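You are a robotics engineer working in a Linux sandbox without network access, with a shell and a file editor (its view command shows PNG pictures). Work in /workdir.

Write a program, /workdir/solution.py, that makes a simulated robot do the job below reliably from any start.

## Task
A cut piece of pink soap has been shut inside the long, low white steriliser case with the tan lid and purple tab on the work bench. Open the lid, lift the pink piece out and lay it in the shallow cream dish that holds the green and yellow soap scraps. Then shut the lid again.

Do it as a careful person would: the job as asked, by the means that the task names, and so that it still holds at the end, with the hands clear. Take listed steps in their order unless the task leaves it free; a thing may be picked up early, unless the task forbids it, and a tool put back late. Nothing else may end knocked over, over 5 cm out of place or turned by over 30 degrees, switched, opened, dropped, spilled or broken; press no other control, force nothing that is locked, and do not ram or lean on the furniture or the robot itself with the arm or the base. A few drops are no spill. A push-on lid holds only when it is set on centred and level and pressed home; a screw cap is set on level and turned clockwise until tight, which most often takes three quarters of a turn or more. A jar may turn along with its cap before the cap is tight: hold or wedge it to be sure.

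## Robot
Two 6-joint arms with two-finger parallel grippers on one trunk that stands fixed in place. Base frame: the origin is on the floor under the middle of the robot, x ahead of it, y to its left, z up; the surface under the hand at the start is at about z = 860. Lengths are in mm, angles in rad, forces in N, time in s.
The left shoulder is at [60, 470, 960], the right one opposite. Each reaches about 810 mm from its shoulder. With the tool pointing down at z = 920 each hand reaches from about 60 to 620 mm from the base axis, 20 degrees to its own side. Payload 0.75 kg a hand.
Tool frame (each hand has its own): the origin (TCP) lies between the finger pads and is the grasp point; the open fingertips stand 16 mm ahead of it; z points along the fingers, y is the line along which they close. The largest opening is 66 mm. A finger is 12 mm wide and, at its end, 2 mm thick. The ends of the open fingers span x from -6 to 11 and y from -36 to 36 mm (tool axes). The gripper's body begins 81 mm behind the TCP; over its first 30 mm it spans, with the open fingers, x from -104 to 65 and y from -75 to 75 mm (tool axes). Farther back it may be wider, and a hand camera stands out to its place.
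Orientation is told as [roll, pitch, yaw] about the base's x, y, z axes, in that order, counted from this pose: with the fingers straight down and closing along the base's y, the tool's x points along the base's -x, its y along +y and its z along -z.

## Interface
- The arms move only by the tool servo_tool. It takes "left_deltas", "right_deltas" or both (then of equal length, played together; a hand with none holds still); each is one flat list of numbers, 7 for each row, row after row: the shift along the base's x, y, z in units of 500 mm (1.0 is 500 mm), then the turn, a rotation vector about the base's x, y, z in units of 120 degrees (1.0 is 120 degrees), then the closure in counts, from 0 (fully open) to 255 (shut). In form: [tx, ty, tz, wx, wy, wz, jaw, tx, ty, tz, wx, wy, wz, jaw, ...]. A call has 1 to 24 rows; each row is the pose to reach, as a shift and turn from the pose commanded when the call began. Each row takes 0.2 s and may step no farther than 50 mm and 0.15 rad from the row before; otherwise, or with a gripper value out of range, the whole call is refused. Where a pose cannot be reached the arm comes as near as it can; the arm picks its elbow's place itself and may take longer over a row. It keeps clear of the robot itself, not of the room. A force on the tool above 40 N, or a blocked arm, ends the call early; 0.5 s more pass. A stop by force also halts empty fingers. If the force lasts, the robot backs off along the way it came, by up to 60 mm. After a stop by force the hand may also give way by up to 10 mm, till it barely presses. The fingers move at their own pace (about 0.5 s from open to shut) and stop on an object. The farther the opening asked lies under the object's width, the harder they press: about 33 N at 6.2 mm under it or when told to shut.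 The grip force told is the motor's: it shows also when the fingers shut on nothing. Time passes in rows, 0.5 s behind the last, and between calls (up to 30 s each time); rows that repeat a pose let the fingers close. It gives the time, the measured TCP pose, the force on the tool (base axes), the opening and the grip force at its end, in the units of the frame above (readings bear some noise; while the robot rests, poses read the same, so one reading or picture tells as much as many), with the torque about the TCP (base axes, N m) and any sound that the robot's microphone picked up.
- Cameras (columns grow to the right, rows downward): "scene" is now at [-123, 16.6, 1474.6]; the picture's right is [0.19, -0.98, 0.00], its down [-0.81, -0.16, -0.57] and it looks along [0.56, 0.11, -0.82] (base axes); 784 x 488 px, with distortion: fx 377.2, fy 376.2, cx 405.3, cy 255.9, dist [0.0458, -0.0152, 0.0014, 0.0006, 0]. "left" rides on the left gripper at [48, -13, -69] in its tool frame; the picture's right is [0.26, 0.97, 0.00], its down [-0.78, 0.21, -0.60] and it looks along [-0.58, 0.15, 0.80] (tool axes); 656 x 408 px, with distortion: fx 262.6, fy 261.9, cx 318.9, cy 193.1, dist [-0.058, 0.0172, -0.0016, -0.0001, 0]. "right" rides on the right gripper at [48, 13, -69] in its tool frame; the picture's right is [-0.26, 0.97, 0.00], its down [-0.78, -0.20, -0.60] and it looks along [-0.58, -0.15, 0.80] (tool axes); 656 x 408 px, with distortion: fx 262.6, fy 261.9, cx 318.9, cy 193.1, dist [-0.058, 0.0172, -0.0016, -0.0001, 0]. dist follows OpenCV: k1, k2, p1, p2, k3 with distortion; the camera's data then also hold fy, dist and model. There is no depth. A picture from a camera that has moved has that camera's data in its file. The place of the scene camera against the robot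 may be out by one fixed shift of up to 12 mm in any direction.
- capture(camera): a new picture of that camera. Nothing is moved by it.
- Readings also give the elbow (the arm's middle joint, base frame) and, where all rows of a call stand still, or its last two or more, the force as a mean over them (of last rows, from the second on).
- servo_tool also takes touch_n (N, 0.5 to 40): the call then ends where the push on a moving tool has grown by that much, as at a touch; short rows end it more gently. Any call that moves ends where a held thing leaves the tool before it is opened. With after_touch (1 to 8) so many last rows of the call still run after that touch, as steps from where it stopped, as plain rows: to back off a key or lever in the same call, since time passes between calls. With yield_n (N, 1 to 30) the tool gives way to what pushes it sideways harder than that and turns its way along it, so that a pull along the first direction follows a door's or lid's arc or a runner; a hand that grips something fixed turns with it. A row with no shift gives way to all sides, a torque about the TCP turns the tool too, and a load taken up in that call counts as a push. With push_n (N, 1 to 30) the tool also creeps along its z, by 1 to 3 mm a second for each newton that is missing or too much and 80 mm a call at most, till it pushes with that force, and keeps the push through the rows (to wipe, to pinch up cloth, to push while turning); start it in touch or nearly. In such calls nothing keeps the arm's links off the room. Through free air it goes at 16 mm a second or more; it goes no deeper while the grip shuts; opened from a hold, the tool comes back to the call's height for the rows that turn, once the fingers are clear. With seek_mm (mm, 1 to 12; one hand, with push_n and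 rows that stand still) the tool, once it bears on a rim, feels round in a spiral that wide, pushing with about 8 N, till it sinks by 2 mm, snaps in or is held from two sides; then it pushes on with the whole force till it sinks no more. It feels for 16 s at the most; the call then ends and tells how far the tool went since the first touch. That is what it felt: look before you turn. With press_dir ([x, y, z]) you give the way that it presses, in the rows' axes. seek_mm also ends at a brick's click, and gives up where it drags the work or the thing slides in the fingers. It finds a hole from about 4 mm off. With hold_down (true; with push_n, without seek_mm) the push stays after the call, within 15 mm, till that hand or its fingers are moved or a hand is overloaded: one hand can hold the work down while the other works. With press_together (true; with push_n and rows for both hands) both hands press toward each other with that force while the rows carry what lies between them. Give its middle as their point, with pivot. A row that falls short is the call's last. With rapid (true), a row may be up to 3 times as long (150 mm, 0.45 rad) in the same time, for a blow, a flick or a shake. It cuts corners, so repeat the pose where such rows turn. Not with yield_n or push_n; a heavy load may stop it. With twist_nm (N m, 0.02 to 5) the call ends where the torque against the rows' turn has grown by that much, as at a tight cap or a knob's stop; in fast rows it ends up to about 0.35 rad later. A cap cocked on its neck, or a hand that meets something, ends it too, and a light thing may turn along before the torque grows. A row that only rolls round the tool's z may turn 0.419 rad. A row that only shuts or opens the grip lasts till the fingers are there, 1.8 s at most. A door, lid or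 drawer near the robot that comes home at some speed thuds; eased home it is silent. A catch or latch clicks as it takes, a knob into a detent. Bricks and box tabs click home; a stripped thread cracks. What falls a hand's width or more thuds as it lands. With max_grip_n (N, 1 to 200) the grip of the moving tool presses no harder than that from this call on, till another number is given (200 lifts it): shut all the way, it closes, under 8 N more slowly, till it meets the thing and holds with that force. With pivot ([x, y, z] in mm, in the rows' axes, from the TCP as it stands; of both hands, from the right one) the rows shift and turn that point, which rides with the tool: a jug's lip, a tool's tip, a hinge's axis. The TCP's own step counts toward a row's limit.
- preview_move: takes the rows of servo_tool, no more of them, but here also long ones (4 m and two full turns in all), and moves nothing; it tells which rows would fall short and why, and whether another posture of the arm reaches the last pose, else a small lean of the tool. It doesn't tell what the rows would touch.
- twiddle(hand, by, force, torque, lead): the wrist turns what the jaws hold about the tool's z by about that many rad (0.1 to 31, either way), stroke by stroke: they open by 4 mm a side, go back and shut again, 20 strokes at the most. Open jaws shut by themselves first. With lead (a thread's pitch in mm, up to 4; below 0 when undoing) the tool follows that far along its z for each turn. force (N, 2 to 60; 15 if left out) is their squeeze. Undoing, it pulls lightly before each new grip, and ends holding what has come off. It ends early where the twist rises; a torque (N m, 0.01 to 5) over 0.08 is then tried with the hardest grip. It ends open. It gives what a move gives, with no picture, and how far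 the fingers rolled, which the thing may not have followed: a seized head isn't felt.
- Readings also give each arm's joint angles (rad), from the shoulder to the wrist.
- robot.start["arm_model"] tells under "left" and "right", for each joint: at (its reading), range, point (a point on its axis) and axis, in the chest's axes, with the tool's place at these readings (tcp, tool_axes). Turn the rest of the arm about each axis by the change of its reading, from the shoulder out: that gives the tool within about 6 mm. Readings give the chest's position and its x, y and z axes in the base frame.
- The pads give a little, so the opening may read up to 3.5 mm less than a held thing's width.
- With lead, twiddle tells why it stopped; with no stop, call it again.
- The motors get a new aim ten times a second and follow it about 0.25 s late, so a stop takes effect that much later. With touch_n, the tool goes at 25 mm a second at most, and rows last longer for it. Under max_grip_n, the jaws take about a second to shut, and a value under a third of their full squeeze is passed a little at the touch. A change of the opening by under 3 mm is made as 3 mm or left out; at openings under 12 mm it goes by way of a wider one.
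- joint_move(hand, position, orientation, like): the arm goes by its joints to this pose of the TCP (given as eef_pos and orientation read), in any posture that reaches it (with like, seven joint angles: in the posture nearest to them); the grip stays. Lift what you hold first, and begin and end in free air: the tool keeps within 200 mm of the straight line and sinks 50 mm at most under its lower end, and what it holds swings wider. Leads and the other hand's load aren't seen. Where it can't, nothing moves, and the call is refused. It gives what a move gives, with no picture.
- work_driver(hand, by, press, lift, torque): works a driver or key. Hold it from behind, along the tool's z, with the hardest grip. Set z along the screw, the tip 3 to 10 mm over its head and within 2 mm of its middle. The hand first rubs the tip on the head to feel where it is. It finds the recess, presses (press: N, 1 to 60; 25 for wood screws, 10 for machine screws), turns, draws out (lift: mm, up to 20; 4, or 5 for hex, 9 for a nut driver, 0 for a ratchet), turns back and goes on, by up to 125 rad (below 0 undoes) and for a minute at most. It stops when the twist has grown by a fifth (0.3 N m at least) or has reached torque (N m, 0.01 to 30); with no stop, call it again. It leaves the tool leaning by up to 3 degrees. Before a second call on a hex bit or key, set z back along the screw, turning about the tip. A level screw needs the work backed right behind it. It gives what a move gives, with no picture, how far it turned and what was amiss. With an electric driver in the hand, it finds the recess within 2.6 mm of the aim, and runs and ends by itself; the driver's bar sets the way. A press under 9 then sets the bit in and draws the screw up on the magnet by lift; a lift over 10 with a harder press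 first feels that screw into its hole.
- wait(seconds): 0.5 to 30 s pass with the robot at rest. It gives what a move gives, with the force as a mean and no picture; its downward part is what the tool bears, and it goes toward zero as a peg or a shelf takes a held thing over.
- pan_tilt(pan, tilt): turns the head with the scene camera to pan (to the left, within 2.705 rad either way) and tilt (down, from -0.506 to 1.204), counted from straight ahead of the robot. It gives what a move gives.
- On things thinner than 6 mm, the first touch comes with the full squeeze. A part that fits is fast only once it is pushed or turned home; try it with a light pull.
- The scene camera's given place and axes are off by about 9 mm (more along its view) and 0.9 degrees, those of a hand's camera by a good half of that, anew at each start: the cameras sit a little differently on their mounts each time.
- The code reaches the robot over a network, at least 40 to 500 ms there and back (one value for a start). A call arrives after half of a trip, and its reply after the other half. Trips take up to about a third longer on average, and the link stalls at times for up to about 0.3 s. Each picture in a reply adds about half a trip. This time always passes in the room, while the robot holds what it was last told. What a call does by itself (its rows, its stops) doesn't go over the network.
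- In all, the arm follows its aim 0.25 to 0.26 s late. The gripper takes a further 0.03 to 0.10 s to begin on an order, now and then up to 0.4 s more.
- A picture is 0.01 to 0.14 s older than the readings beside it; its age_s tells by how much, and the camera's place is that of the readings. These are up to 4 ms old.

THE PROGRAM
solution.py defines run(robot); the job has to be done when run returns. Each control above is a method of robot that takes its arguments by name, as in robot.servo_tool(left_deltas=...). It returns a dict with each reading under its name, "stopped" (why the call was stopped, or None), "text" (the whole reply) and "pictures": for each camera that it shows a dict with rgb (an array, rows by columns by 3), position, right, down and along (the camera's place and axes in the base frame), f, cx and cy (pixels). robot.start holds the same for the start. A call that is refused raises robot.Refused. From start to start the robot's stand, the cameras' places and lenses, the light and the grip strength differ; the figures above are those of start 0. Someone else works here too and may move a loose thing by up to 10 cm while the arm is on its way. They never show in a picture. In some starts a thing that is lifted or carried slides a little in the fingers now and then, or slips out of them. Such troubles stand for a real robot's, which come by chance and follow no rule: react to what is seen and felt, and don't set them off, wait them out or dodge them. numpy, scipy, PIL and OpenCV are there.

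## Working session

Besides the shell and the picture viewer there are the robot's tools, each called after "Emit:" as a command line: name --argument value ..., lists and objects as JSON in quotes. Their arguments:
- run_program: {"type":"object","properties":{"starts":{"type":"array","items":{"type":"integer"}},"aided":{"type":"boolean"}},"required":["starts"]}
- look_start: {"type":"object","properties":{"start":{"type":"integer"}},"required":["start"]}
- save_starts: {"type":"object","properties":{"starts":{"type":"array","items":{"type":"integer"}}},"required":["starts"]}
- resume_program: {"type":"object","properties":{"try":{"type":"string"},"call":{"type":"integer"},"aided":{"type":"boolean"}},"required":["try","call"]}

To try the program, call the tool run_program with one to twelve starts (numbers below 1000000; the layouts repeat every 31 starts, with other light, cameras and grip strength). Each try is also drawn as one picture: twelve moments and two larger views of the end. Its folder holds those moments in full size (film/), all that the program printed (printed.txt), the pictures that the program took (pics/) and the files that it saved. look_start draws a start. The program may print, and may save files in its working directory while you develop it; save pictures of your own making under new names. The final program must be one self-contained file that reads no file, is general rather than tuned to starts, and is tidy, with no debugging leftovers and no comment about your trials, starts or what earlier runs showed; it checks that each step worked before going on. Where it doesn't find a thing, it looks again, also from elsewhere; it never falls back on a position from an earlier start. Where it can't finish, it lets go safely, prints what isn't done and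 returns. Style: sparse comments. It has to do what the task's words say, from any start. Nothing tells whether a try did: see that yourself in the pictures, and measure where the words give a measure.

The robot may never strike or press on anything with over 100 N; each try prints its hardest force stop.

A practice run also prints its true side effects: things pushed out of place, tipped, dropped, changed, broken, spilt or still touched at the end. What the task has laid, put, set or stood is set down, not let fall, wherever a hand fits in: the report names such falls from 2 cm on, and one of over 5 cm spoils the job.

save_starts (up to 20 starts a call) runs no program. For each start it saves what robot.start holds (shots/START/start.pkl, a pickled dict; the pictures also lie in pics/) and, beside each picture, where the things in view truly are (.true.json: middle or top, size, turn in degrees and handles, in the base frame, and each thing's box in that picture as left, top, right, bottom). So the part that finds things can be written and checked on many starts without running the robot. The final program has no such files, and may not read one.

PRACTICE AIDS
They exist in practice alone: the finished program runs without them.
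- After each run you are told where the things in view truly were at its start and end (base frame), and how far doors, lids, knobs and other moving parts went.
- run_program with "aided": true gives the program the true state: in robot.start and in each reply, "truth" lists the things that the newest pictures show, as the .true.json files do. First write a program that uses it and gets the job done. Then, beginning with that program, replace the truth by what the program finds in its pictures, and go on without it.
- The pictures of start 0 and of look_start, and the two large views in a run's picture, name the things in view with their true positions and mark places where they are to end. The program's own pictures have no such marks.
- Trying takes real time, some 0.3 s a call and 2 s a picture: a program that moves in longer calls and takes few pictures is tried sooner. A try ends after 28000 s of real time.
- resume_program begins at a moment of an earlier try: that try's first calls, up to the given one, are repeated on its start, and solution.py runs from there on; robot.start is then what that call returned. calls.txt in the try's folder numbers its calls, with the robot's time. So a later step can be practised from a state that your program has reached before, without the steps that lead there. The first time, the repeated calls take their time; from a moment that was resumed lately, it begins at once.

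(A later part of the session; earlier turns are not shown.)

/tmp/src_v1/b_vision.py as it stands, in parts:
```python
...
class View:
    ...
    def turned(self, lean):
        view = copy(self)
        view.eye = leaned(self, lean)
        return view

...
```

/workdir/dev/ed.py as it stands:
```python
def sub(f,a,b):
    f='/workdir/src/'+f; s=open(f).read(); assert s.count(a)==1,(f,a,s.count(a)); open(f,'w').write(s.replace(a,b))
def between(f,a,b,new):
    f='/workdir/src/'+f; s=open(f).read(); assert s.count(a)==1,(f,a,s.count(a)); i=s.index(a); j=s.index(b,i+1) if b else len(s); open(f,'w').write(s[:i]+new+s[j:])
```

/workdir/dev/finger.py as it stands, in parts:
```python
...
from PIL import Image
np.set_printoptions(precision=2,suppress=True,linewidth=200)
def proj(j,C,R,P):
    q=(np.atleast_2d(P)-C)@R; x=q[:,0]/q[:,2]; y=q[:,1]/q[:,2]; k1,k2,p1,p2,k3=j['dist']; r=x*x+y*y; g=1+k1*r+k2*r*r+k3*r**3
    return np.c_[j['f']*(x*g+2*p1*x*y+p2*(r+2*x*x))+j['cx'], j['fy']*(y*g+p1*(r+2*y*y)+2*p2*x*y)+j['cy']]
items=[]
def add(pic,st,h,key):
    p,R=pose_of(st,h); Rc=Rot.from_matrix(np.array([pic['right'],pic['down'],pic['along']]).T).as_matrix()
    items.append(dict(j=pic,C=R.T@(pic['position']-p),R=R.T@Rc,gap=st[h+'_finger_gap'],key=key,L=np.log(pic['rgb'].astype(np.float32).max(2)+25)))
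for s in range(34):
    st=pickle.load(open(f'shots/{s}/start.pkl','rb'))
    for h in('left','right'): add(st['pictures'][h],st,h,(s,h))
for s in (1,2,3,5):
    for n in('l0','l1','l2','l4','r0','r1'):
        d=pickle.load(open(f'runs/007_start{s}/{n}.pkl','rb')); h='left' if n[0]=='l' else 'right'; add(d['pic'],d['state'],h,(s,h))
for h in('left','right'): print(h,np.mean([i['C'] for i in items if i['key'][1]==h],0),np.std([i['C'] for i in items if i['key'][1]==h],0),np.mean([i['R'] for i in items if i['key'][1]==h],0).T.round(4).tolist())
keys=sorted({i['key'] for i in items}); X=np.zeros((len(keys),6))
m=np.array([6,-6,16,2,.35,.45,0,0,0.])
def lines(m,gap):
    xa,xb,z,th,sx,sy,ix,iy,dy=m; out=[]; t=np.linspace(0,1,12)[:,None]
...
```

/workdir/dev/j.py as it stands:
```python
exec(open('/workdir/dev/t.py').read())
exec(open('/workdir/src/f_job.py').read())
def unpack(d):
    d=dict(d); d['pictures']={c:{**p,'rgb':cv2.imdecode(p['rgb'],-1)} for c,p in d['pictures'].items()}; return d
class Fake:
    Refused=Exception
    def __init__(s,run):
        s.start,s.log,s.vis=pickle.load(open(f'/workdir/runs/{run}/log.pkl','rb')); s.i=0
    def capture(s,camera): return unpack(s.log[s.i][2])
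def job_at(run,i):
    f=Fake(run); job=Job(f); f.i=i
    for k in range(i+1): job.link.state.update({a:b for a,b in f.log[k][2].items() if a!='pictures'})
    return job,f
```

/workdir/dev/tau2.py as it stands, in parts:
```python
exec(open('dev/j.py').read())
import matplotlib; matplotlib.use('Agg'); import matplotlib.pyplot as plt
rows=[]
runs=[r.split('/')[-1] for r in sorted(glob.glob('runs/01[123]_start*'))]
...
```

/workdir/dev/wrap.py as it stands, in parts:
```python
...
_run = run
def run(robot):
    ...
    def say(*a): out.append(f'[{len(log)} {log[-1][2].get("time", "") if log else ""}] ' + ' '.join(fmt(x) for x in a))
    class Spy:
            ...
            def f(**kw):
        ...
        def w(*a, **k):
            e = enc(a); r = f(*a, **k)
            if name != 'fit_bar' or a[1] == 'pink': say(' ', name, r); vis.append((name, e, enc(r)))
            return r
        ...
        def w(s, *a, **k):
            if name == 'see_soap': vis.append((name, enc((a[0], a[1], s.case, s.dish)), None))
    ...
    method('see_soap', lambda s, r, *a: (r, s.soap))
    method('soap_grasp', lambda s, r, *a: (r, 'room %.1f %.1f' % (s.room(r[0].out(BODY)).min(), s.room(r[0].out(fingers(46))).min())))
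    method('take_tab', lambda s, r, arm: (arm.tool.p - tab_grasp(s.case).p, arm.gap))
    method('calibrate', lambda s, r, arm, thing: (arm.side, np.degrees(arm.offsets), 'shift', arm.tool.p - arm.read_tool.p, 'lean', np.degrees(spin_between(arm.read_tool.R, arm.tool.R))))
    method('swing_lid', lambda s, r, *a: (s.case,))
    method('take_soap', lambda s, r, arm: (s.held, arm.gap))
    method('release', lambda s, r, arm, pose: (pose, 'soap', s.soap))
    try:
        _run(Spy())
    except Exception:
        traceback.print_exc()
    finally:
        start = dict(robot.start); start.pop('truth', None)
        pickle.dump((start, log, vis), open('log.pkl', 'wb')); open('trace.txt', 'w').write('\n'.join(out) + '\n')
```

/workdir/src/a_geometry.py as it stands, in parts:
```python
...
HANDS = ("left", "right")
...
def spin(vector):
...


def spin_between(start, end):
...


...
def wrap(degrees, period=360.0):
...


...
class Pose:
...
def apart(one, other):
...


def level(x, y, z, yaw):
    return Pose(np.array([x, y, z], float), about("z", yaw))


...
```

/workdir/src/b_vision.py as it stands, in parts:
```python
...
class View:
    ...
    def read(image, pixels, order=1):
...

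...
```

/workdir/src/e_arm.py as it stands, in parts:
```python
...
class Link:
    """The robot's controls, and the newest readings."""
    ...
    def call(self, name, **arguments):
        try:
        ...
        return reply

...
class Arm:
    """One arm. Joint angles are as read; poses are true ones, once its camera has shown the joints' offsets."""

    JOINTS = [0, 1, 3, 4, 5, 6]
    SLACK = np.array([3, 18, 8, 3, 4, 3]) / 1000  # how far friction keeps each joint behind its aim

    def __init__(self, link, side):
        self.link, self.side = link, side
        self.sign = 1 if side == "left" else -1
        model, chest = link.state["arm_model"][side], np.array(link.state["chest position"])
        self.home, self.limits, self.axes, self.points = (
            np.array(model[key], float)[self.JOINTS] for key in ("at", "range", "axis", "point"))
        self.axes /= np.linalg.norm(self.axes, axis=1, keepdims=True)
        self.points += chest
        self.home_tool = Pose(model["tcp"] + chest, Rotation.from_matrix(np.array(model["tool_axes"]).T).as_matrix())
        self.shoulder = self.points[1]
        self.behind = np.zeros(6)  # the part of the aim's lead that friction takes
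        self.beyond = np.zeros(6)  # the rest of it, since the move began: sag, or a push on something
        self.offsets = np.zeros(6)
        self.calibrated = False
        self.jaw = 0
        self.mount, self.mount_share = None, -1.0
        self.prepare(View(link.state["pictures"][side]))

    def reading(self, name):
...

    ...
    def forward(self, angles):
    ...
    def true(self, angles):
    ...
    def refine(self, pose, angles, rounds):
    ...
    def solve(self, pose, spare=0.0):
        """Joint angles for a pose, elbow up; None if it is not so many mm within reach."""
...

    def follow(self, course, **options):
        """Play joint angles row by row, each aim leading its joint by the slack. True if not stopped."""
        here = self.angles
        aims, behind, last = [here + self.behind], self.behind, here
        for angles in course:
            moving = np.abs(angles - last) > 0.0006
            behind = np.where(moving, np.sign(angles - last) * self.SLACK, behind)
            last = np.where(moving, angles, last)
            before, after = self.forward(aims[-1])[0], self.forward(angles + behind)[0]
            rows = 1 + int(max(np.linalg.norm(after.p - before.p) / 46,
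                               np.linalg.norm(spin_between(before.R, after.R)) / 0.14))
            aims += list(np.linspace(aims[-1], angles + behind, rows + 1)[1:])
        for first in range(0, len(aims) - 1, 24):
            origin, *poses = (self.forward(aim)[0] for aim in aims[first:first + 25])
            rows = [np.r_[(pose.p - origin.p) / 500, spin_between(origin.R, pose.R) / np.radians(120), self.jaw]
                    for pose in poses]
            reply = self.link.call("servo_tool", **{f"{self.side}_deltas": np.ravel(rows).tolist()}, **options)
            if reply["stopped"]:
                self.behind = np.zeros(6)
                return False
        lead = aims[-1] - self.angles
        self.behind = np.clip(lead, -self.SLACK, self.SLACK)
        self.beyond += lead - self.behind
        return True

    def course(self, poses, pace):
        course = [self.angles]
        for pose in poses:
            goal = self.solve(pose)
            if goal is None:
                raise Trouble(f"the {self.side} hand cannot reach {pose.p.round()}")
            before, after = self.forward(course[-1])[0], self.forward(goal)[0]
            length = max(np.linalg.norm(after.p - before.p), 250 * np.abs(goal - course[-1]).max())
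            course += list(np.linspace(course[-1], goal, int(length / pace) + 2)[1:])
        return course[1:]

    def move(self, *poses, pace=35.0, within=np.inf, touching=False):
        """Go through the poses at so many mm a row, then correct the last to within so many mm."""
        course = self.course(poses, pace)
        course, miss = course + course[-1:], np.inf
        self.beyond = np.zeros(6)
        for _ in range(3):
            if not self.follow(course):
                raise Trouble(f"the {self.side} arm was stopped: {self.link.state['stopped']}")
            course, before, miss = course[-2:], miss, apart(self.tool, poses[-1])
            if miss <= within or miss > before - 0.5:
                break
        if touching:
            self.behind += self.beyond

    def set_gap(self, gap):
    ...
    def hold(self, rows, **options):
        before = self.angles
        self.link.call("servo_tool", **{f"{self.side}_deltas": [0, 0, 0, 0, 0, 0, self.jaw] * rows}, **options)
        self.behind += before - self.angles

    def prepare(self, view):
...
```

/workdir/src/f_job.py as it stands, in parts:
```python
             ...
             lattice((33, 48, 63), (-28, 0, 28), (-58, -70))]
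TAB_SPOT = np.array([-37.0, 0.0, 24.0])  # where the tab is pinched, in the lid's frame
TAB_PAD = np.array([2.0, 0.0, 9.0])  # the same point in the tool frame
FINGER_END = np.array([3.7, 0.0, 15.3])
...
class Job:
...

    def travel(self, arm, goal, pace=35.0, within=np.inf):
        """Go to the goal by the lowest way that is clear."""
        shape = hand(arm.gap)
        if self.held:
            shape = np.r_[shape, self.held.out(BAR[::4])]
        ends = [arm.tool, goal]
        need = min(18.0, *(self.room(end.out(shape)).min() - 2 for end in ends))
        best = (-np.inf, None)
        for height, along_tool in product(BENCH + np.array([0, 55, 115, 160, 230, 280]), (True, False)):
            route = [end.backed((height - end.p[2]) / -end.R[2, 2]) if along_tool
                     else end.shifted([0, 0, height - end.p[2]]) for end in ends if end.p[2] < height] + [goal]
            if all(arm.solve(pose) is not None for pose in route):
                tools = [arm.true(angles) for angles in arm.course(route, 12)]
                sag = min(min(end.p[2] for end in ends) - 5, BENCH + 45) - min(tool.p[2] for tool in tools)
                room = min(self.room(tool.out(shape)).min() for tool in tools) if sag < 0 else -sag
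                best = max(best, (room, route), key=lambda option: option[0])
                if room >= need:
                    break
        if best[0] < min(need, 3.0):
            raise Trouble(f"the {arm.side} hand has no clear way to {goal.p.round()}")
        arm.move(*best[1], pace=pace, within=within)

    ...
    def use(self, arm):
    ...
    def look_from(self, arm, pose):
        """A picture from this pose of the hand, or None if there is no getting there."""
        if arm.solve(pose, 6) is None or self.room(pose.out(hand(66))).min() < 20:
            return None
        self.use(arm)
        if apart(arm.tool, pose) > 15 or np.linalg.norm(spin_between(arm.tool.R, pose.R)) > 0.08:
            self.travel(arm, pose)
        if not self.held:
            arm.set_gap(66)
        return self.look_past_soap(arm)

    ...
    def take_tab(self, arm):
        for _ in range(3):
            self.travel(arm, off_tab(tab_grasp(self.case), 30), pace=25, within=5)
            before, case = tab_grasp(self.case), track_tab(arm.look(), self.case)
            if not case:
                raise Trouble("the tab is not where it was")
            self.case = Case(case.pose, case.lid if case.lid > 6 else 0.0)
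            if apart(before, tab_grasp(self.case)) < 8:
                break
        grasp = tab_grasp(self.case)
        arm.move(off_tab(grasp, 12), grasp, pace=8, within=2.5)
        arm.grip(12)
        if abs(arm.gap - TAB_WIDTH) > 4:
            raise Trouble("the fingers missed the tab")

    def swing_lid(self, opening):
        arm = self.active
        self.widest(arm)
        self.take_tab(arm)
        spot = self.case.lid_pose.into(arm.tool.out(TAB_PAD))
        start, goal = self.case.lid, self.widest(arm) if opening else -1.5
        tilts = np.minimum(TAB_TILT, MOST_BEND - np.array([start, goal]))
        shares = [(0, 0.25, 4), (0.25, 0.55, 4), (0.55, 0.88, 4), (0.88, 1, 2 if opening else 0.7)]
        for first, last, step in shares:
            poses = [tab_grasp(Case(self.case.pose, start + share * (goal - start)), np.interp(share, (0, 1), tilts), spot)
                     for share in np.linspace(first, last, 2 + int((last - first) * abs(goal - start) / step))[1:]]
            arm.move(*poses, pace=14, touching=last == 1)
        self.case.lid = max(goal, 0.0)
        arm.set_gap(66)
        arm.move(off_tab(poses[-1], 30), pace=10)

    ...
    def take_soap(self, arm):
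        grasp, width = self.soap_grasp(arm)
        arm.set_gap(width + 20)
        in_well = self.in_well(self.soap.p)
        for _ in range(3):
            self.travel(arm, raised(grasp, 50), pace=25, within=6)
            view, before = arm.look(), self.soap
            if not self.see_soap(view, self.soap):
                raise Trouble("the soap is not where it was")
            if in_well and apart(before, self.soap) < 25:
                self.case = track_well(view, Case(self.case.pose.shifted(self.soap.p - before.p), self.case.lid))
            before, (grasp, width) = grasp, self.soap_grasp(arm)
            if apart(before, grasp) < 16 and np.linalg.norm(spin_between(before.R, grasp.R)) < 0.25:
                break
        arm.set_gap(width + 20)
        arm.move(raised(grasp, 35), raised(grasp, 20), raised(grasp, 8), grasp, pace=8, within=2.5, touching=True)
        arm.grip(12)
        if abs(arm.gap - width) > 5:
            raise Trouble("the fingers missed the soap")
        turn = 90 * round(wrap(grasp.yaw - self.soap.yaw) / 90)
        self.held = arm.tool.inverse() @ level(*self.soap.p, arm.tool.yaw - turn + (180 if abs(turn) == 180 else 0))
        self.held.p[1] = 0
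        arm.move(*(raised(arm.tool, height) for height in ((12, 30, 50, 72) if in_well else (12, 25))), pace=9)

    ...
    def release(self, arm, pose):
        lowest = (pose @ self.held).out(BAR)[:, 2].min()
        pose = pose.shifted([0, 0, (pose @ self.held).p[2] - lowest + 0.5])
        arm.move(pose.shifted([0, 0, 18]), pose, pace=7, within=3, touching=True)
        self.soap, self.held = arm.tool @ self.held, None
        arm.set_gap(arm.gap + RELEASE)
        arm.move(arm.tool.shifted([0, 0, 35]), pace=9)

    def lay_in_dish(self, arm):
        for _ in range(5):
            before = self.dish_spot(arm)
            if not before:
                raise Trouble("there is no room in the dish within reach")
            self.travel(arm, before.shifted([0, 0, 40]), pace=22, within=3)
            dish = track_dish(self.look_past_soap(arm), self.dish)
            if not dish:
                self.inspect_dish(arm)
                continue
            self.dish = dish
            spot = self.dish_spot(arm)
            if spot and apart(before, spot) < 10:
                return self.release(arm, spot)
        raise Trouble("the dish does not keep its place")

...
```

View /workdir/view/z.png

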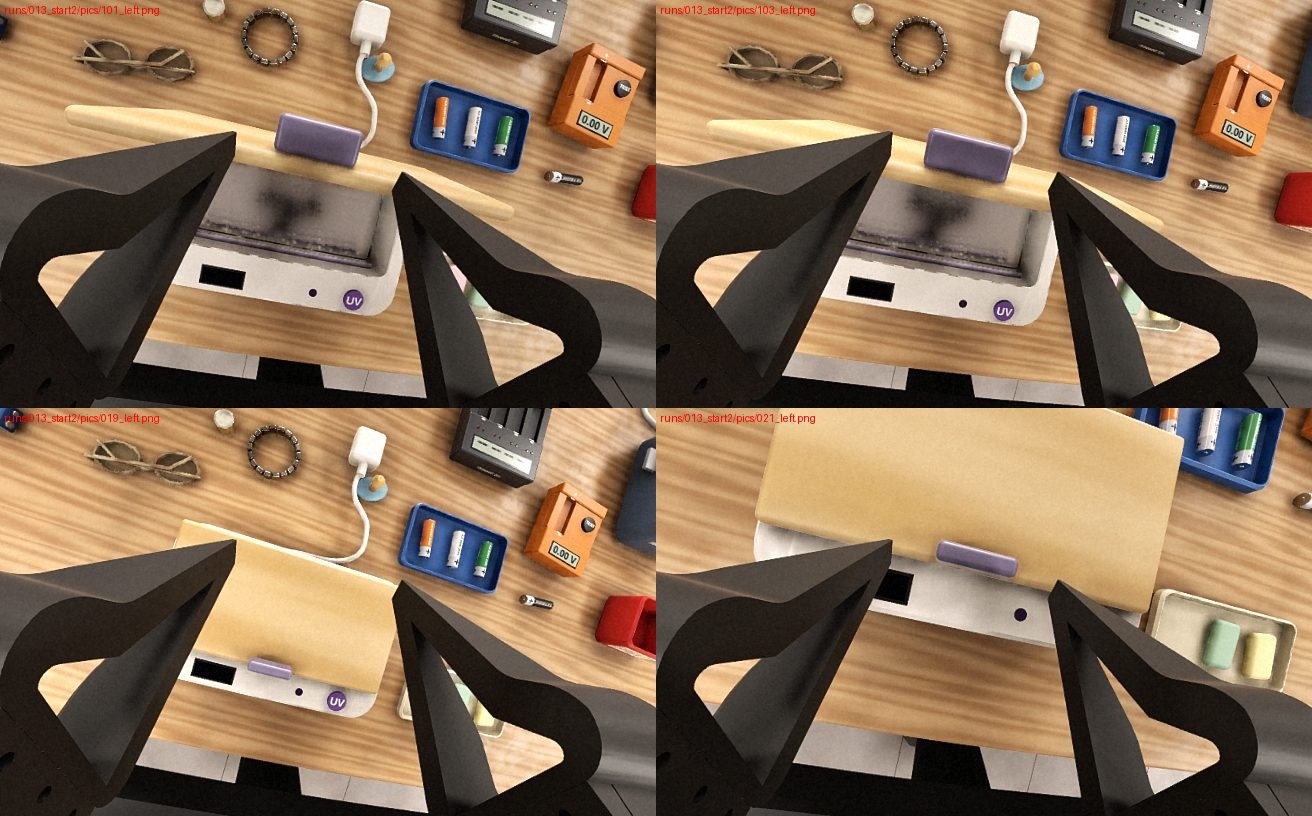

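```bash
cd /workdir && python3 - <<'E'
s=open('dev/tau2.py').read()
s=s.replace("import matplotlib; matplotlib.use('Agg'); import matplotlib.pyplot as plt\n","")
s=s[:s.index('fig,ax')]+'''
np.set_printoptions(precision=2,suppress=True,linewidth=200)
for j in range(3):
    S=[r for r in rows if r['prev'] and np.abs(r['dq'][:3]).max()<0.06]
    x=np.array([1000*(r['lead']-r['prev']['lead'])[j] for r in S]); y=np.array([(r['tau']-r['prev']['tau'])[j] for r in S])
    k=(x@y)/(y@y); print(j,len(S),'mrad per Nm %.2f'%k,'rms mrad %.1f'%np.std(x-k*y),'mad %.1f'%np.median(np.abs(x-k*y)),'raw %.1f'%np.std(x))
for ri,run in enumerate(runs):
  for h in HANDS:
    out=[]
    for j in range(3):
        for sg in (1,-1):
            v=[r['tau'][j] for r in rows if r['run']==ri and r['h']==h and sg*r['dq'][j]>0.05 and r['jaw']<200]
            out.append('%5.2f(%.1f)'%(np.median(v),np.median(np.abs(v-np.median(v)))) if v else '    -     ')
    print(run,h[0],*out)
for j in range(3):
  for sg in (1,-1):
    print(j,sg,[ '%d:%.2f'%(a,np.median([r['tau'][j] for r in rows if a<=r['reach']<a+100 and sg*r['dq'][j]>0.05 and r['jaw']<200] or [np.nan])) for a in range(200,700,100)])
'''
open('dev/tau2.py','w').write(s)
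E
python3 dev/tau2.py
```

```text
0 171 mrad per Nm 3.49 rms mrad 2.8 mad 1.7 raw 3.5
1 171 mrad per Nm 6.07 rms mrad 8.7 mad 4.0 raw 19.9
2 171 mrad per Nm 2.41 rms mrad 7.1 mad 4.2 raw 9.2
011_start1 l -0.02(0.0) -0.25(0.1)  2.83(0.8) -3.16(0.3)  1.58(0.6) -0.98(0.4)
011_start1 r  0.54(0.1) -0.22(0.0)  1.71(0.1) -2.44(0.5)  1.79(0.1) -1.90(0.2)
011_start2 l  0.24(0.1) -0.44(0.0)  2.54(0.0) -3.50(0.9)  1.53(0.4) -1.69(0.1)
011_start2 r     -      -0.42(0.0)     -      -2.11(0.0)  2.02(0.0)     -     
011_start3 l  0.19(0.0) -0.20(0.1)  2.29(0.3) -2.57(0.5)  1.60(0.3) -1.63(0.8)
011_start3 r  0.45(0.5) -0.22(0.0)  2.20(0.0) -2.30(0.9)  1.56(0.2) -1.87(0.3)
012_start1 l  0.30(0.1) -0.24(0.2)  2.18(0.4) -3.79(0.6)  1.30(0.5) -1.63(0.4)
012_start1 r  0.20(0.1) -0.26(0.1)  1.49(0.2) -2.36(0.3)  1.96(0.1) -2.12(0.2)
012_start2 l  0.56(0.3) -0.54(0.1)  1.97(0.3) -3.89(0.2)  1.67(0.3) -1.95(0.2)
012_start2 r  0.18(0.1) -0.42(0.2)  1.51(0.3) -3.03(0.2)  1.97(0.1) -2.25(0.3)
012_start3 l  0.33(0.1) -0.41(0.1)  1.78(0.3) -2.84(0.2)  1.84(0.4) -1.68(0.3)
012_start3 r  0.24(0.1) -0.39(0.2)  1.68(0.4) -2.31(0.4)  1.93(0.0) -1.99(0.2)
012_start4 l  0.48(0.0) -0.25(0.1)  1.95(0.4) -3.32(0.5)  1.47(0.5) -1.76(0.5)
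012_start4 r  0.24(0.1) -0.30(0.0)  1.89(0.1) -2.65(0.3)  2.05(0.1) -2.25(0.1)
013_start1 l -0.02(0.1) -0.20(0.1)  2.31(0.3) -3.26(0.6)  1.84(0.6) -1.54(0.3)
013_start1 r  0.30(0.3) -0.28(0.1)  1.91(0.7) -2.12(0.4)  1.70(0.1) -2.13(0.3)
013_start2 l  0.35(0.1) -0.29(0.1)  2.51(0.4) -3.21(0.4)  2.20(0.2) -2.07(0.4)
013_start2 r  0.28(0.0) -0.20(0.0)  1.71(0.2) -2.57(0.4)  2.07(0.1) -2.67(0.2)
013_start4 l  0.21(0.2) -0.36(0.1)  2.23(0.2) -2.77(0.9)  1.50(0.5) -1.40(0.5)
013_start4 r  0.49(0.2) -0.31(0.1)  2.10(0.7) -2.51(0.3)  2.03(0.1) -2.49(0.2)
013_start5 l  0.37(0.0) -0.36(0.1)  2.20(0.3) -2.84(0.4)  1.64(0.3) -1.98(0.2)
013_start5 r -0.02(0.2) -0.28(0.1)  2.03(0.1) -2.66(0.6)  2.09(0.4) -2.56(0.2)
0 1 ['200:0.03', '300:0.20', '400:0.29', '500:0.30', '600:nan']
0 -1 ['200:-0.30', '300:-0.26', '400:-0.33', '500:-0.25', '600:nan']
1 1 ['200:nan', '300:1.41', '400:1.89', '500:2.10', '600:nan']
1 -1 ['200:-2.35', '300:-2.30', '400:-3.20', '500:-3.73', '600:nan']
2 1 ['200:1.80', '300:2.00', '400:1.91', '500:1.68', '600:nan']
2 -1 ['200:nan', '300:-2.43', '400:-2.22', '500:-1.77', '600:nan']
```

```bash
cd /workdir && cat > dev/tau3.py <<'E'
exec(open('dev/j.py').read())
np.set_printoptions(precision=2,suppress=True,linewidth=200)
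rows=[]
runs=[r.split('/')[-1] for r in sorted(glob.glob(sys.argv[1]))]
for ri,run in enumerate(runs):
  for h in HANDS:
    f=Fake(run); link=Link(f); arm=Arm(link,h); cmd=arm.read_tool; q=arm.angles; q0=q
    for i,(n,kw,r) in enumerate(f.log):
        if n!='servo_tool': continue
        link.state.update({k:v for k,v in r.items() if k!='pictures'})
        if h+'_deltas' not in kw: continue
        if r['stopped']: break
        D=np.reshape(kw[h+'_deltas'],(-1,7)); d=D[-1]
        cmd=Pose(cmd.p+d[:3]*500,spin(d[3:6]*np.radians(120))@cmd.R)
        a=arm.angles; qc=arm.refine(cmd,a,20)[0]
        t,J=arm.forward(a)
        lever=J[:3].T+np.cross(J[3:].T/200,-200*t.R[:,2])
        tau=-(lever@np.array(r[h+'_contact_force'])/1000)[:3]
        Ji=np.linalg.inv(arm.forward((a+qc)/2)[1]); B=np.c_[Ji[:,:3],200*Ji[:,3:]@t.R/1000]
        wz=J[:3].T+np.cross(J[3:].T/200,-200*t.R[:,2])
        rows.append(dict(g=2*ri+(h=='right'),run=run,h=h,i=i,dq=a-q,lead=qc-a,tau=tau,q=a,jaw=d[6],B=B,rw=wz[:,2],rt=J[2],T=-(J[3:].T/200)@np.array(r[h+'_wrist_torque']),rows=len(D))); q=a
G=max(r['g'] for r in rows)+1
def feats(r,j):
    if j==0: return [r['tau'][0]]
    if j==1: return [r['tau'][1],r['rw'][1]/100,r['rw'][2]/100,r['rt'][4]/100]
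    if j==2: return [r['tau'][2],r['rw'][2]/100,r['rt'][4]/100]
    return [r['T'][j],r['rt'][j]/100,np.sign(r['dq'][j])*(abs(r['dq'][j])>0.004)]
n=[len(feats(rows[0],j)) for j in range(6)]; o=np.r_[0,np.cumsum(n)]
A=[];b=[]
for r in rows:
    for j in range(6):
        x=np.zeros(o[-1]+6*G); x[o[j]:o[j+1]]=feats(r,j); x[o[-1]+6*r['g']:o[-1]+6*r['g']+6]=-1000*r['B'][j]; A.append(x); b.append(1000*r['lead'][j])
A=np.array(A);b=np.array(b); w=np.ones(len(b))
for _ in range(8):
    x=np.linalg.lstsq(A*w[:,None],b*w,rcond=None)[0]; e=b-A@x; w=1/np.sqrt(1+(e/4)**2)
e=e.reshape(-1,6)
for j in range(6): print(j,x[o[j]:o[j+1]],'rms %.1f mad %.1f'%(e[:,j].std(),np.median(np.abs(e[:,j]))))
print(x[o[-1]:].reshape(-1,6)[:6])
pickle.dump((rows,e),open('view/tau.pkl','wb'))
for r,ee in zip(rows,e):
    if r['run']==sys.argv[2] and r['h']=='left': print(r['i'],r['rows'],np.round(1000*r['dq']).astype(int),r['tau'],np.round(ee).astype(int))
E
python3 dev/tau3.py 'runs/01[23]_start*' 013_start2
```

```text
0 [5.3] rms 2.5 mad 1.4
1 [ 6.6   4.61 -1.32  2.54] rms 5.2 mad 2.9
2 [3.74 2.1  1.87] rms 6.3 mad 3.5
3 [19.59  4.55  0.44] rms 3.2 mad 1.9
4 [6.68 3.8  1.33] rms 4.5 mad 2.7
5 [  25.88 -429.33    2.64] rms 3.8 mad 2.4
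[[ -1.51   2.39   8.1   16.25 -10.53   0.95]
 [ -0.99  -1.83   6.73 -17.01  -8.55  -1.81]
 [ -1.38   2.2    8.4   14.9   -7.75  -1.18]
 [ -0.83  -2.85   9.82 -16.17  -8.93   1.96]
 [ -1.31   2.     7.98  14.35  -6.61  -2.21]
 [ -1.05  -3.17   9.12 -18.76  -9.84   1.45]]
0 20 [ -819  -592   756     1  -143 -3263] [-0.44 -2.14  2.44] [ 0 -4  1 -2 -5  0]
3 9 [ 695  483 -371 -282 -338   15] [ 0.49  2.57 -2.02] [-1 -8  8  2 -7 -6]
5 6 [ 269  325 -162 -310 -125  398] [ 0.25  2.55 -2.12] [ 2 -2  5 -5 -6  3]
7 5 [ -16 -200  432 -105 -208  168] [-1.01 -3.34  2.2 ] [  2  -5   9  -6 -10   5]
9 6 [-345  240 -496  189   29 -470] [-0.25  1.7  -2.64] [-1  5 -6  2  8 -3]
11 6 [  18 -197  -42  -16  194 -108] [ 0.41 -3.73 -1.76] [ 1  2 -2 -2 -2  4]
13 4 [  -4  295 -353  104   80   39] [-0.28  1.47 -2.14] [  0  12 -11  -1   6  -5]
15 9 [ 141 -245  754 -116 -386  339] [ 0.45 -3.21  2.32] [ 4 -4  0 -1 -2  3]
17 6 [-23  38  30 -23 -82  27] [-0.45  2.45  2.34] [ 1  1 -3  2  1  4]
18 2 [-2 19 -4  4  3 -1] [-0.64  1.94 -2.18] [ 1  3  3  0 -2 -3]
19 5 [ -1   2  -4   8  -1 -10] [-1.05  2.22  0.66] [ 5 -1 -3 -9  4  9]
20 7 [ -23    0 -117   67   98 -110] [-0.78  2.28 -3.24] [-1 -4  2 -1 -6 -3]
21 8 [ -64   57 -234   78  128 -162] [-0.97  3.21 -2.13] [ 1 -3  3 -1 -7  5]
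22 8 [ -78  159 -345   66  147 -158] [-0.73  4.14 -0.3 ] [-1 -5 -1  7 -6  2]
23 6 [ -28   76 -145   22   50  -56] [-0.95  4.72 -0.03] [  0   2 -11   6   4   3]
24 2 [-3 15 -3  3  3  2] [-0.58  1.99 -0.31] [ 1  6 -6  4  3 -1]
25 5 [  16    0 -117    1  109  -24] [ 0.17 -1.15 -1.8 ] [  3  -8  15   0 -12   4]
26 3 [  48 -125  218  -74 -108   79] [ 0.49 -4.32  1.18] [ 2 -4 14 -3 -8  0]
29 2 [ 3 -5 10 -6 -9  3] [ 0.23 -3.92  1.11] [ 1 -2  5  2 -2  1]
30 9 [ -11  -22  473   93 -320  130] [-0.56  2.48  2.32] [ 0  2 -4  4  3  1]
31 2 [ -5  34 -23  16  10  -9] [-0.21  2.06 -2.78] [ 0  6 -4 -2  5  3]
32 2 [  1   9 -38  -2  29  -7] [-0.06  1.59 -2.58] [  4   2  12  -2 -13   7]
34 8 [-47 109 -71 155  46 -93] [-0.72  3.77 -1.61] [ 1 -4  1  2 -6 -4]
35 2 [ -1   0   0   2   0 -15] [-0.61  5.39  4.68] [  0 -12  -7   0   2  -1]
36 5 [-2  0  0  1  3 -4] [-0.12  5.16  3.01] [  0 -10   0   1  -3   3]
37 11 [  51 -125   32 -150   -8   90] [-0.15 -5.26 -3.28] [  2   8   3   6   2 -10]
39 15 [300  85 -39  89 113 280] [-0.41  3.    2.1 ] [ 2 -3 -3 -3 -2  6]
41 7 [ -1  43  53  -3 -78  24] [-0.53  2.66  2.27] [ 1 -2 -1 -1  1  2]
42 2 [ 0  1  3 -4 -3  7] [0.32 2.73 1.13] [-3 -3  0  3 -1 -5]
43 5 [ -1 -24 -58   1  87 -15] [ 0.23 -4.68 -2.96] [-2  3  0  0  3 -1]
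44 19 [ -894 -1054   567   259   551  -270] [-0.14 -2.77  1.6 ] [-10   0   8   0  -4  -6]
45 2 [-1 -3  5  0  0 -1] [-0.05 -2.77  1.43] [-9  4  4  4 -1 -9]
78 12 [ 599  970 -919 -444 -416 -132] [-0.23  2.48 -1.48] [  8   2 -13   3  10  -1]
80 2 [-10   1  11   1 -40   8] [-0.2   0.98  2.1 ] [ 1 -3 -3 -4  4 -4]
82 6 [-16  23  37 -16 -78  15] [-1.12  7.66  6.  ] [ 0 -7 -7 13 10 -4]
83 2 [-3  5  8 19  5 -1] [-1.79  7.31  5.11] [ 0 -5 -4 14  4 -6]
84 2 [-1 -3  4  5  2 -3] [-2.18  2.05  4.15] [-1 -5 -1  1  6 -2]
85 5 [-13  -3  21   4   0  -2] [-0.08  1.36 -1.17] [ 1  2 -1 -2  1  0]
86 2 [ 0  0 -1  1  0 -2] [-0.04  1.08 -1.27] [ 1  4  0 -1  1  1]
87 4 [ 23 -19 -30   4 100 -10] [ 0.31 -4.36 -1.92] [ 5 -5 11 -3 -5  3]
88 3 [ 33 -43 -16 -33  -5  18] [ 0.09 -3.51 -2.19] [ 2 -4  1  1  1 -6]
89 2 [  1   0 -14   0   5  -1] [ 0.39 -3.34 -1.77] [ 0 -5 13 -3 -9  0]
91 14 [-619 -947  916  444  429  101] [-0.33 -3.05  1.33] [-6  7 -6  1  3 -2]
```

```bash
cd /workdir && cat >> dev/tau3.py <<'E'
print('cartesian')
C=np.array([np.linalg.solve(np.c_[r['B'][:,:3],r['B'][:,3:]],ee/1000) for r,ee in zip(rows,e)])
print('rms',C.std(0),'mad',np.median(np.abs(C),0))
for r,c in zip(rows,C):
    if r['run']==sys.argv[2] and r['h']=='left': print(r['i'],np.round(1000*r['dq']).astype(int),c)
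E
python3 dev/tau3.py 'runs/01[23]_start*' 013_start2 | sed -n '/cartesian/,$p'
```

```text
cartesian
rms [1.08 1.02 2.66 5.12 4.3  3.91] mad [0.68 0.7  1.37 3.13 2.53 2.19]
0 [ -819  -592   756     1  -143 -3263] [ 0.14  0.29  0.63 -5.17  6.51 -0.59]
3 [ 695  483 -371 -282 -338   15] [-0.76  0.7   0.94 -6.51  2.62  5.23]
5 [ 269  325 -162 -310 -125  398] [-0.19 -0.64  0.12 -4.16  5.5   1.33]
7 [ -16 -200  432 -105 -208  168] [-0.5  -0.17 -0.19 -7.37  4.9   1.66]
9 [-345  240 -496  189   29 -470] [ 0.37  0.74 -1.56  6.99 -5.32  1.59]
11 [  18 -197  -42  -16  194 -108] [ 0.47 -0.9   0.17 -1.54  2.87 -2.48]
13 [  -4  295 -353  104   80   39] [ 1.2  -0.98 -3.38  6.61 -3.57  5.49]
15 [ 141 -245  754 -116 -386  339] [-1.37 -1.79  2.15 -7.51  2.79 -0.62]
17 [-23  38  30 -23 -82  27] [-0.01 -0.71  0.13 -0.81 -0.79 -4.84]
18 [-2 19 -4  4  3 -1] [-0.86 -0.24 -2.44  1.78 -2.36  7.05]
19 [ -1   2  -4   8  -1 -10] [-0.36 -1.31  2.13 -0.27  7.68 -2.13]
20 [ -23    0 -117   67   98 -110] [ 0.6  -0.2   1.95 -6.77  4.02  1.27]
21 [ -64   57 -234   78  128 -162] [-0.15 -1.14  0.99 -6.81  4.14 -3.52]
22 [ -78  159 -345   66  147 -158] [  0.04  -1.07   3.6  -12.7    3.14  -6.22]
23 [ -28   76 -145   22   50  -56] [-0.02 -1.24  2.14 -7.23 -1.05 -6.86]
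24 [-3 15 -3  3  3  2] [-0.34 -1.61 -1.43 -1.84 -4.33  1.44]
25 [  16    0 -117    1  109  -24] [-0.91 -1.23 -0.06 -4.69  3.32  0.21]
26 [  48 -125  218  -74 -108   79] [-0.91 -0.54 -2.29  1.06  0.48  6.42]
29 [ 3 -5 10 -6 -9  3] [-0.96 -0.46 -0.82 -1.09 -2.62  0.88]
30 [ -11  -22  473   93 -320  130] [-0.12 -0.38 -0.17  0.16 -3.37 -2.87]
31 [ -5  34 -23  16  10  -9] [ 0.25  0.37 -2.01  6.47 -2.18 -1.18]
32 [  1   9 -38  -2  29  -7] [-1.83 -1.06 -4.74 -0.21 -0.82  1.02]
34 [-47 109 -71 155  46 -93] [ 0.25 -1.55  2.31 -8.6   4.44  3.7 ]
35 [ -1   0   0   2   0 -15] [  1.42  -1.71   8.57 -12.26  10.41  -1.38]
36 [-2  0  0  1  3 -4] [  1.06  -0.96   5.68 -10.49   8.39  -4.66]
37 [  51 -125   32 -150   -8   90] [ -2.13  -0.93  -5.8    5.66 -11.92  11.98]
39 [300  85 -39  89 113 280] [ 0.29 -1.29  2.64 -6.25  5.39 -4.03]
41 [ -1  43  53  -3 -78  24] [-0.31 -0.5   1.25 -1.52  1.64 -0.8 ]
42 [ 0  1  3 -4 -3  7] [ 1.05  0.3   1.5  -3.31 -1.27  0.57]
43 [ -1 -24 -58   1  87 -15] [ 0.58  1.24 -1.56  5.98 -1.5  -0.62]
44 [ -894 -1054   567   259   551  -270] [ 0.42  2.1  -2.52  3.34 -2.26 -4.28]
45 [-1 -3  5  0  0 -1] [ 0.66  1.27 -2.05  3.71 -6.36 -0.16]
78 [ 599  970 -919 -444 -416 -132] [-3.34 -3.64  2.98 -6.16 -1.86  3.07]
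80 [-10   1  11   1 -40   8] [-0.49  0.48  2.68  1.1   4.11  3.79]
82 [-16  23  37 -16 -78  15] [-2.38 -0.51  5.31 -9.13 -6.02 -4.71]
83 [-3  5  8 19  5 -1] [ -2.07  -1.38   3.36 -11.17  -6.7   -1.31]
84 [-1 -3  4  5  2 -3] [-0.8   1.28  2.68  0.83 -0.79 -1.35]
85 [-13  -3  21   4   0  -2] [ 0.17 -0.14 -0.82  2.39  0.22  1.84]
86 [ 0  0 -1  1  0 -2] [ 0.07 -0.31 -2.32  3.59 -2.1   0.93]
87 [ 23 -19 -30   4 100 -10] [-1.98 -1.1  -0.69 -0.38  1.4   3.41]
88 [ 33 -43 -16 -33  -5  18] [-1.52 -0.57  2.07 -3.48  1.37  6.26]
89 [  1   0 -14   0   5  -1] [ 0.01  0.41 -0.79 -0.32  3.33  3.31]
91 [-619 -947  916  444  429  101] [ 1.63  0.93  0.05  3.71 -3.07 -4.12]
```

```bash
cd /workdir && cat > dev/tau4.py <<'E'
exec(open('dev/j.py').read())
np.set_printoptions(precision=2,suppress=True,linewidth=200)
rows=[]
runs=[r.split('/')[-1] for r in sorted(glob.glob(sys.argv[1]))]
for ri,run in enumerate(runs):
  for h in HANDS:
    f=Fake(run); link=Link(f); arm=Arm(link,h); cmd=arm.read_tool; q=arm.angles; qc=q; dirs=np.zeros(6)
    for i,(n,kw,r) in enumerate(f.log):
        if n!='servo_tool': continue
        link.state.update({k:v for k,v in r.items() if k!='pictures'})
        if h+'_deltas' not in kw: continue
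        if r['stopped']: break
        D=np.reshape(kw[h+'_deltas'],(-1,7)); c0=cmd; tr=[qc]
        for d in D:
            cmd=Pose(c0.p+d[:3]*500,spin(d[3:6]*np.radians(120))@c0.R); qc=arm.refine(cmd,qc,20)[0]; tr.append(qc)
        tr=np.array(tr); a=arm.angles; dq=a-q
        mono=np.array([max(np.sign(dq[j])*(tr[:,j]-tr[-1,j]))<0.002 for j in range(6)])
        sure=mono&(np.abs(dq)>0.012); dirs=np.where(sure,np.sign(dq),np.where(np.abs(dq)>0.003,0,dirs))
        t,J=arm.forward(a)
        lever=J[:3].T+np.cross(J[3:].T/200,-200*t.R[:,2])
        tau=-(lever@np.array(r[h+'_contact_force'])/1000)[:3]
        Ji=np.linalg.inv(arm.forward((a+qc)/2)[1]); B=np.c_[Ji[:,:3],200*Ji[:,3:]@t.R/1000]
        rows.append(dict(g=2*ri+(h=='right'),run=run,h=h,i=i,dq=dq,lead=qc-a,tau=tau,q=a,jaw=D[-1,6],B=B,rw=lever[:,2],rt=J[2],sure=sure,dirs=dirs,J=J)); q=a
def robust(A,b,s):
    A=np.array(A);b=np.array(b); w=np.ones(len(b))
    for _ in range(10):
        x=np.linalg.lstsq(A*w[:,None],b*w,rcond=None)[0]; e=b-A@x; w=1/np.sqrt(1+(e/s)**2)
    return x,e
for j in range(3):
    S=[r for r in rows if r['sure'][j] and r['jaw']<200]
    for name,ft in (('const',lambda r:[1,r['dirs'][j]]),('load',lambda r:[1,r['dirs'][j],r['dirs'][j]*r['rw'][j]/1000,r['rw'][j]/1000,r['dirs'][4],r['dirs'][3]])):
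        x,e=robust([ft(r) for r in S],[r['tau'][j] for r in S],.4); print(j,len(S),name,x,'mad %.2f rms %.2f'%(np.median(np.abs(e)),e.std()))
    if j==1: print([round(float(np.median([ee*r['dirs'][j] for r,ee in zip(S,e) if r['g']==g] or [0])),2) for g in range(2*len(runs))])
G=2*len(runs)
def feats(r,j):
    if j==0: return [r['tau'][0],r['dirs'][3]]
    if j<3: return [r['tau'][j],r['rt'][j]/100,r['dirs'][4]]
    return [r['dirs'][j],r['rt'][j]/100*(j<5)]
n=[len(feats(rows[0],j)) for j in range(6)]; o=np.r_[0,np.cumsum(n)]
A=[];b=[]
S=[r for r in rows if r['jaw']<200]
for r in S:
    X=np.zeros((6,o[-1]+6*G))
    for j in range(6): X[j,o[j]:o[j+1]]=feats(r,j); X[j,o[-1]+6*r['g']:o[-1]+6*r['g']+6]=-1000*r['B'][j]
    A+=list(r['J']@X/1000); b+=list(r['J']@r['lead'])
x,e=robust(A,b,1.5); e=e.reshape(-1,6)
for j in range(6): print(j,x[o[j]:o[j+1]])
print('rms',e.std(0),'mad',np.median(np.abs(e),0))
E
python3 dev/tau4.py 'runs/01[123]_start*'
```

```text
0 302 const [-0.04  0.31] mad 0.15 rms 0.25
0 302 load [-0.03  0.29  0.    0.    0.09 -0.03] mad 0.16 rms 0.24
1 332 const [-0.56  2.58] mad 0.49 rms 0.86
1 332 load [-0.32  0.55 -5.09  1.17 -0.3  -0.02] mad 0.21 rms 0.64
[0.24, -0.18, 0.22, 0.11, -0.12, -0.13, 0.17, -0.14, 0.15, -0.13, -0.15, -0.28, -0.05, 0.2, 0.16, -0.06, 0.13, -0.11, -0.07, 0.11, -0.19, 0.34]
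2 346 const [-0.06  1.91] mad 0.36 rms 0.71
2 346 load [  8.31  -3.56 -17.92  28.61  -0.32   0.01] mad 0.25 rms 0.66
0 [ 4.38 -0.87]
1 [6.1  4.1  1.76]
2 [ 3.01  1.34 -0.47]
3 [2.73 2.7 ]
4 [3.38 2.78]
5 [2.88 0.  ]
rms [1.09 1.24 2.77 1.14 0.99 0.7 ] mad [0.65 0.71 0.98 0.53 0.5  0.39]
```

```bash
cd /workdir && sed -i "s/r\['dirs'\]\[j\]\*r\['rw'\]\[j\]\/1000,r\['rw'\]\[j\]\/1000,r\['dirs'\]\[4\],r\['dirs'\]\[3\]/r['dirs'][j]*r['rt'][j]\/1000*(j==1),r['dirs'][4]/" dev/tau4.py && python3 dev/tau4.py 'runs/01[123]_start*' | head -8
```

```text
0 302 const [-0.04  0.31] mad 0.15 rms 0.25
0 302 load [-0.03  0.3   0.    0.08] mad 0.16 rms 0.24
1 332 const [-0.56  2.58] mad 0.49 rms 0.86
1 332 load [-0.82  0.42 -4.83 -0.32] mad 0.23 rms 0.65
[0.17, -0.08, 0.14, 0.11, -0.17, 0.09, 0.17, -0.17, 0.11, -0.11, -0.09, -0.35, -0.02, 0.21, 0.09, 0.03, 0.11, 0.03, -0.04, 0.19, -0.23, 0.42]
2 346 const [-0.06  1.91] mad 0.36 rms 0.71
2 346 load [-0.14  1.78  0.   -0.31] mad 0.28 rms 0.67
0 [ 4.38 -0.87]
```

```bash
cd /workdir && cat > /tmp/e1.py <<'E'
exec(open('/workdir/dev/ed.py').read())
f='e_arm.py'
sub(f,'''    SLACK = np.array([3, 18, 8, 3, 4, 3]) / 1000  # how far friction keeps each joint behind its aim
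''','''    GIVE = np.array([4.4, 6.3, 3.2]) / 1e3  # rad per N m, of the first three joints
    SAG = np.array([0, 41, 14, 27, 28, 0]) / 1e6  # rad per mm of the hand's lever
    SLACK = np.array([1.5, 2.6, 6.2, 2.7, 3.4, 2.9]) / 1e3  # how far friction keeps a joint behind its aim
    LOAD_SLACK = np.array([0, 30, 0, 0, 0, 0]) / 1e6  # more of it, per mm of lever
''')
between(f,'        self.behind = np.zeros(6)  # the part','        self.offsets = np.zeros(6)','''        self.behind = np.zeros(6)
''')
between(f,'    def follow(self, course','    def course(self','''    def strain(self):
        """How far each joint is behind its aim. The force reading, taken at the wrist, tells it for the first three."""
        tool, slope = self.forward(self.angles)
        levers = slope[:3, :3].T - np.cross(slope[3:, :3].T, tool.R[:, 2])
        wrist = 0.3 * np.sign(self.behind[4])
        torques = [0, 0.8 + wrist, wrist] - levers @ self.reading("contact_force") / 1000
        return np.r_[self.GIVE * torques, self.behind[3:]]

    def aims(self, course):
        """What to ask of the joints along a course, so that neither sag nor friction keeps them off it."""
        last, behind = self.angles, self.strain()
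        sagged = last + self.SAG * self.forward(last)[1][2]
        yield sagged + behind
        for angles in course:
            lever = self.forward(angles)[1][2]
            slack = self.SLACK + self.LOAD_SLACK * np.abs(lever)
            moving = np.abs(angles - last) > 0.0006
            self.behind = np.where(moving, np.sign(angles - last) * slack, np.clip(behind, -slack, slack))
            if np.abs(self.behind - behind).max() > 0.01:
                yield sagged + self.behind
            last, behind, sagged = np.where(moving, angles, last), self.behind, angles + self.SAG * lever
            yield sagged + behind

    def follow(self, course):
        """Play a course of joint angles. True if it was not stopped."""
        aims, poses = list(self.aims(course)), []
        for start, end in zip(aims, aims[1:]):
            before, after = self.forward(start)[0], self.forward(end)[0]
            rows = 1 + int(max(apart(before, after) / 46, turned(before, after) / 8))
            poses += [self.forward(aim)[0] for aim in np.linspace(start, end, rows + 1)[bool(poses):]]
        for first in range(0, len(poses) - 1, 24):
            origin, *ahead = poses[first:first + 25]
            rows = [np.r_[(pose.p - origin.p) / 500, spin_between(origin.R, pose.R) / np.radians(120), self.jaw]
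                    for pose in ahead]
            if self.link.call("servo_tool", **{f"{self.side}_deltas": np.ravel(rows).tolist()})["stopped"]:
                return False
        return True

''')
sub(f,', within=np.inf, touching=False):',', within=np.inf):')
sub(f,'''        self.beyond = np.zeros(6)
        for _ in range(3):''','''        for _ in range(3):''')
sub(f,'''        if touching:
            self.behind += self.beyond
''','')
sub(f,'''        before = self.angles
        self.link.call("servo_tool", **{f"{self.side}_deltas": [0, 0, 0, 0, 0, 0, self.jaw] * rows}, **options)
        self.behind += before - self.angles
''','''        self.link.call("servo_tool", **{f"{self.side}_deltas": [0, 0, 0, 0, 0, 0, self.jaw] * rows}, **options)
''')
sub('a_geometry.py','''def level(x, y''','''def turned(one, other):
    return np.degrees(np.linalg.norm(spin_between(one.R, other.R)))


def level(x, y''')
f='f_job.py'
sub(f,'np.linalg.norm(spin_between(arm.tool.R, pose.R)) > 0.08','turned(arm.tool, pose) > 4.5')
sub(f,'np.linalg.norm(spin_between(before.R, grasp.R)) < 0.25','turned(before, grasp) < 14')
sub(f,', touching=last == 1)',')')
sub(f,'within=2.5, touching=True)','within=2.5)')
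sub(f,'within=3, touching=True)','within=3)')
sub(f,'[-37.0, 0.0, 24.0]','[-37.0, 0.0, 23.0]')
sub(f,'[2.0, 0.0, 9.0]','[0.0, 0.0, 9.0]')
w=open('/workdir/dev/wrap.py').read()
w=w.replace('''    try:
        _run(Spy())''','''    fo = Arm.follow
    def follow(s, course):
        r = fo(s, course); t = s.true(course[-1]); lever = s.forward(course[-1])[1][2]
        over = s.strain()[:3]; sl = (s.SLACK + s.LOAD_SLACK * np.abs(lever))[:3]
        say('      move', s.side[0], len(course), t.p, 'miss', s.tool.p - t.p, 'over', (over - np.clip(over, -sl, sl)) / s.GIVE); return r
    Arm.follow = follow
    try:
        _run(Spy())''')
open('/workdir/dev/wrap.py','w').write(w)
E
python3 /tmp/e1.py && dev/build.sh dev
```

```text
1393 solution.py
```

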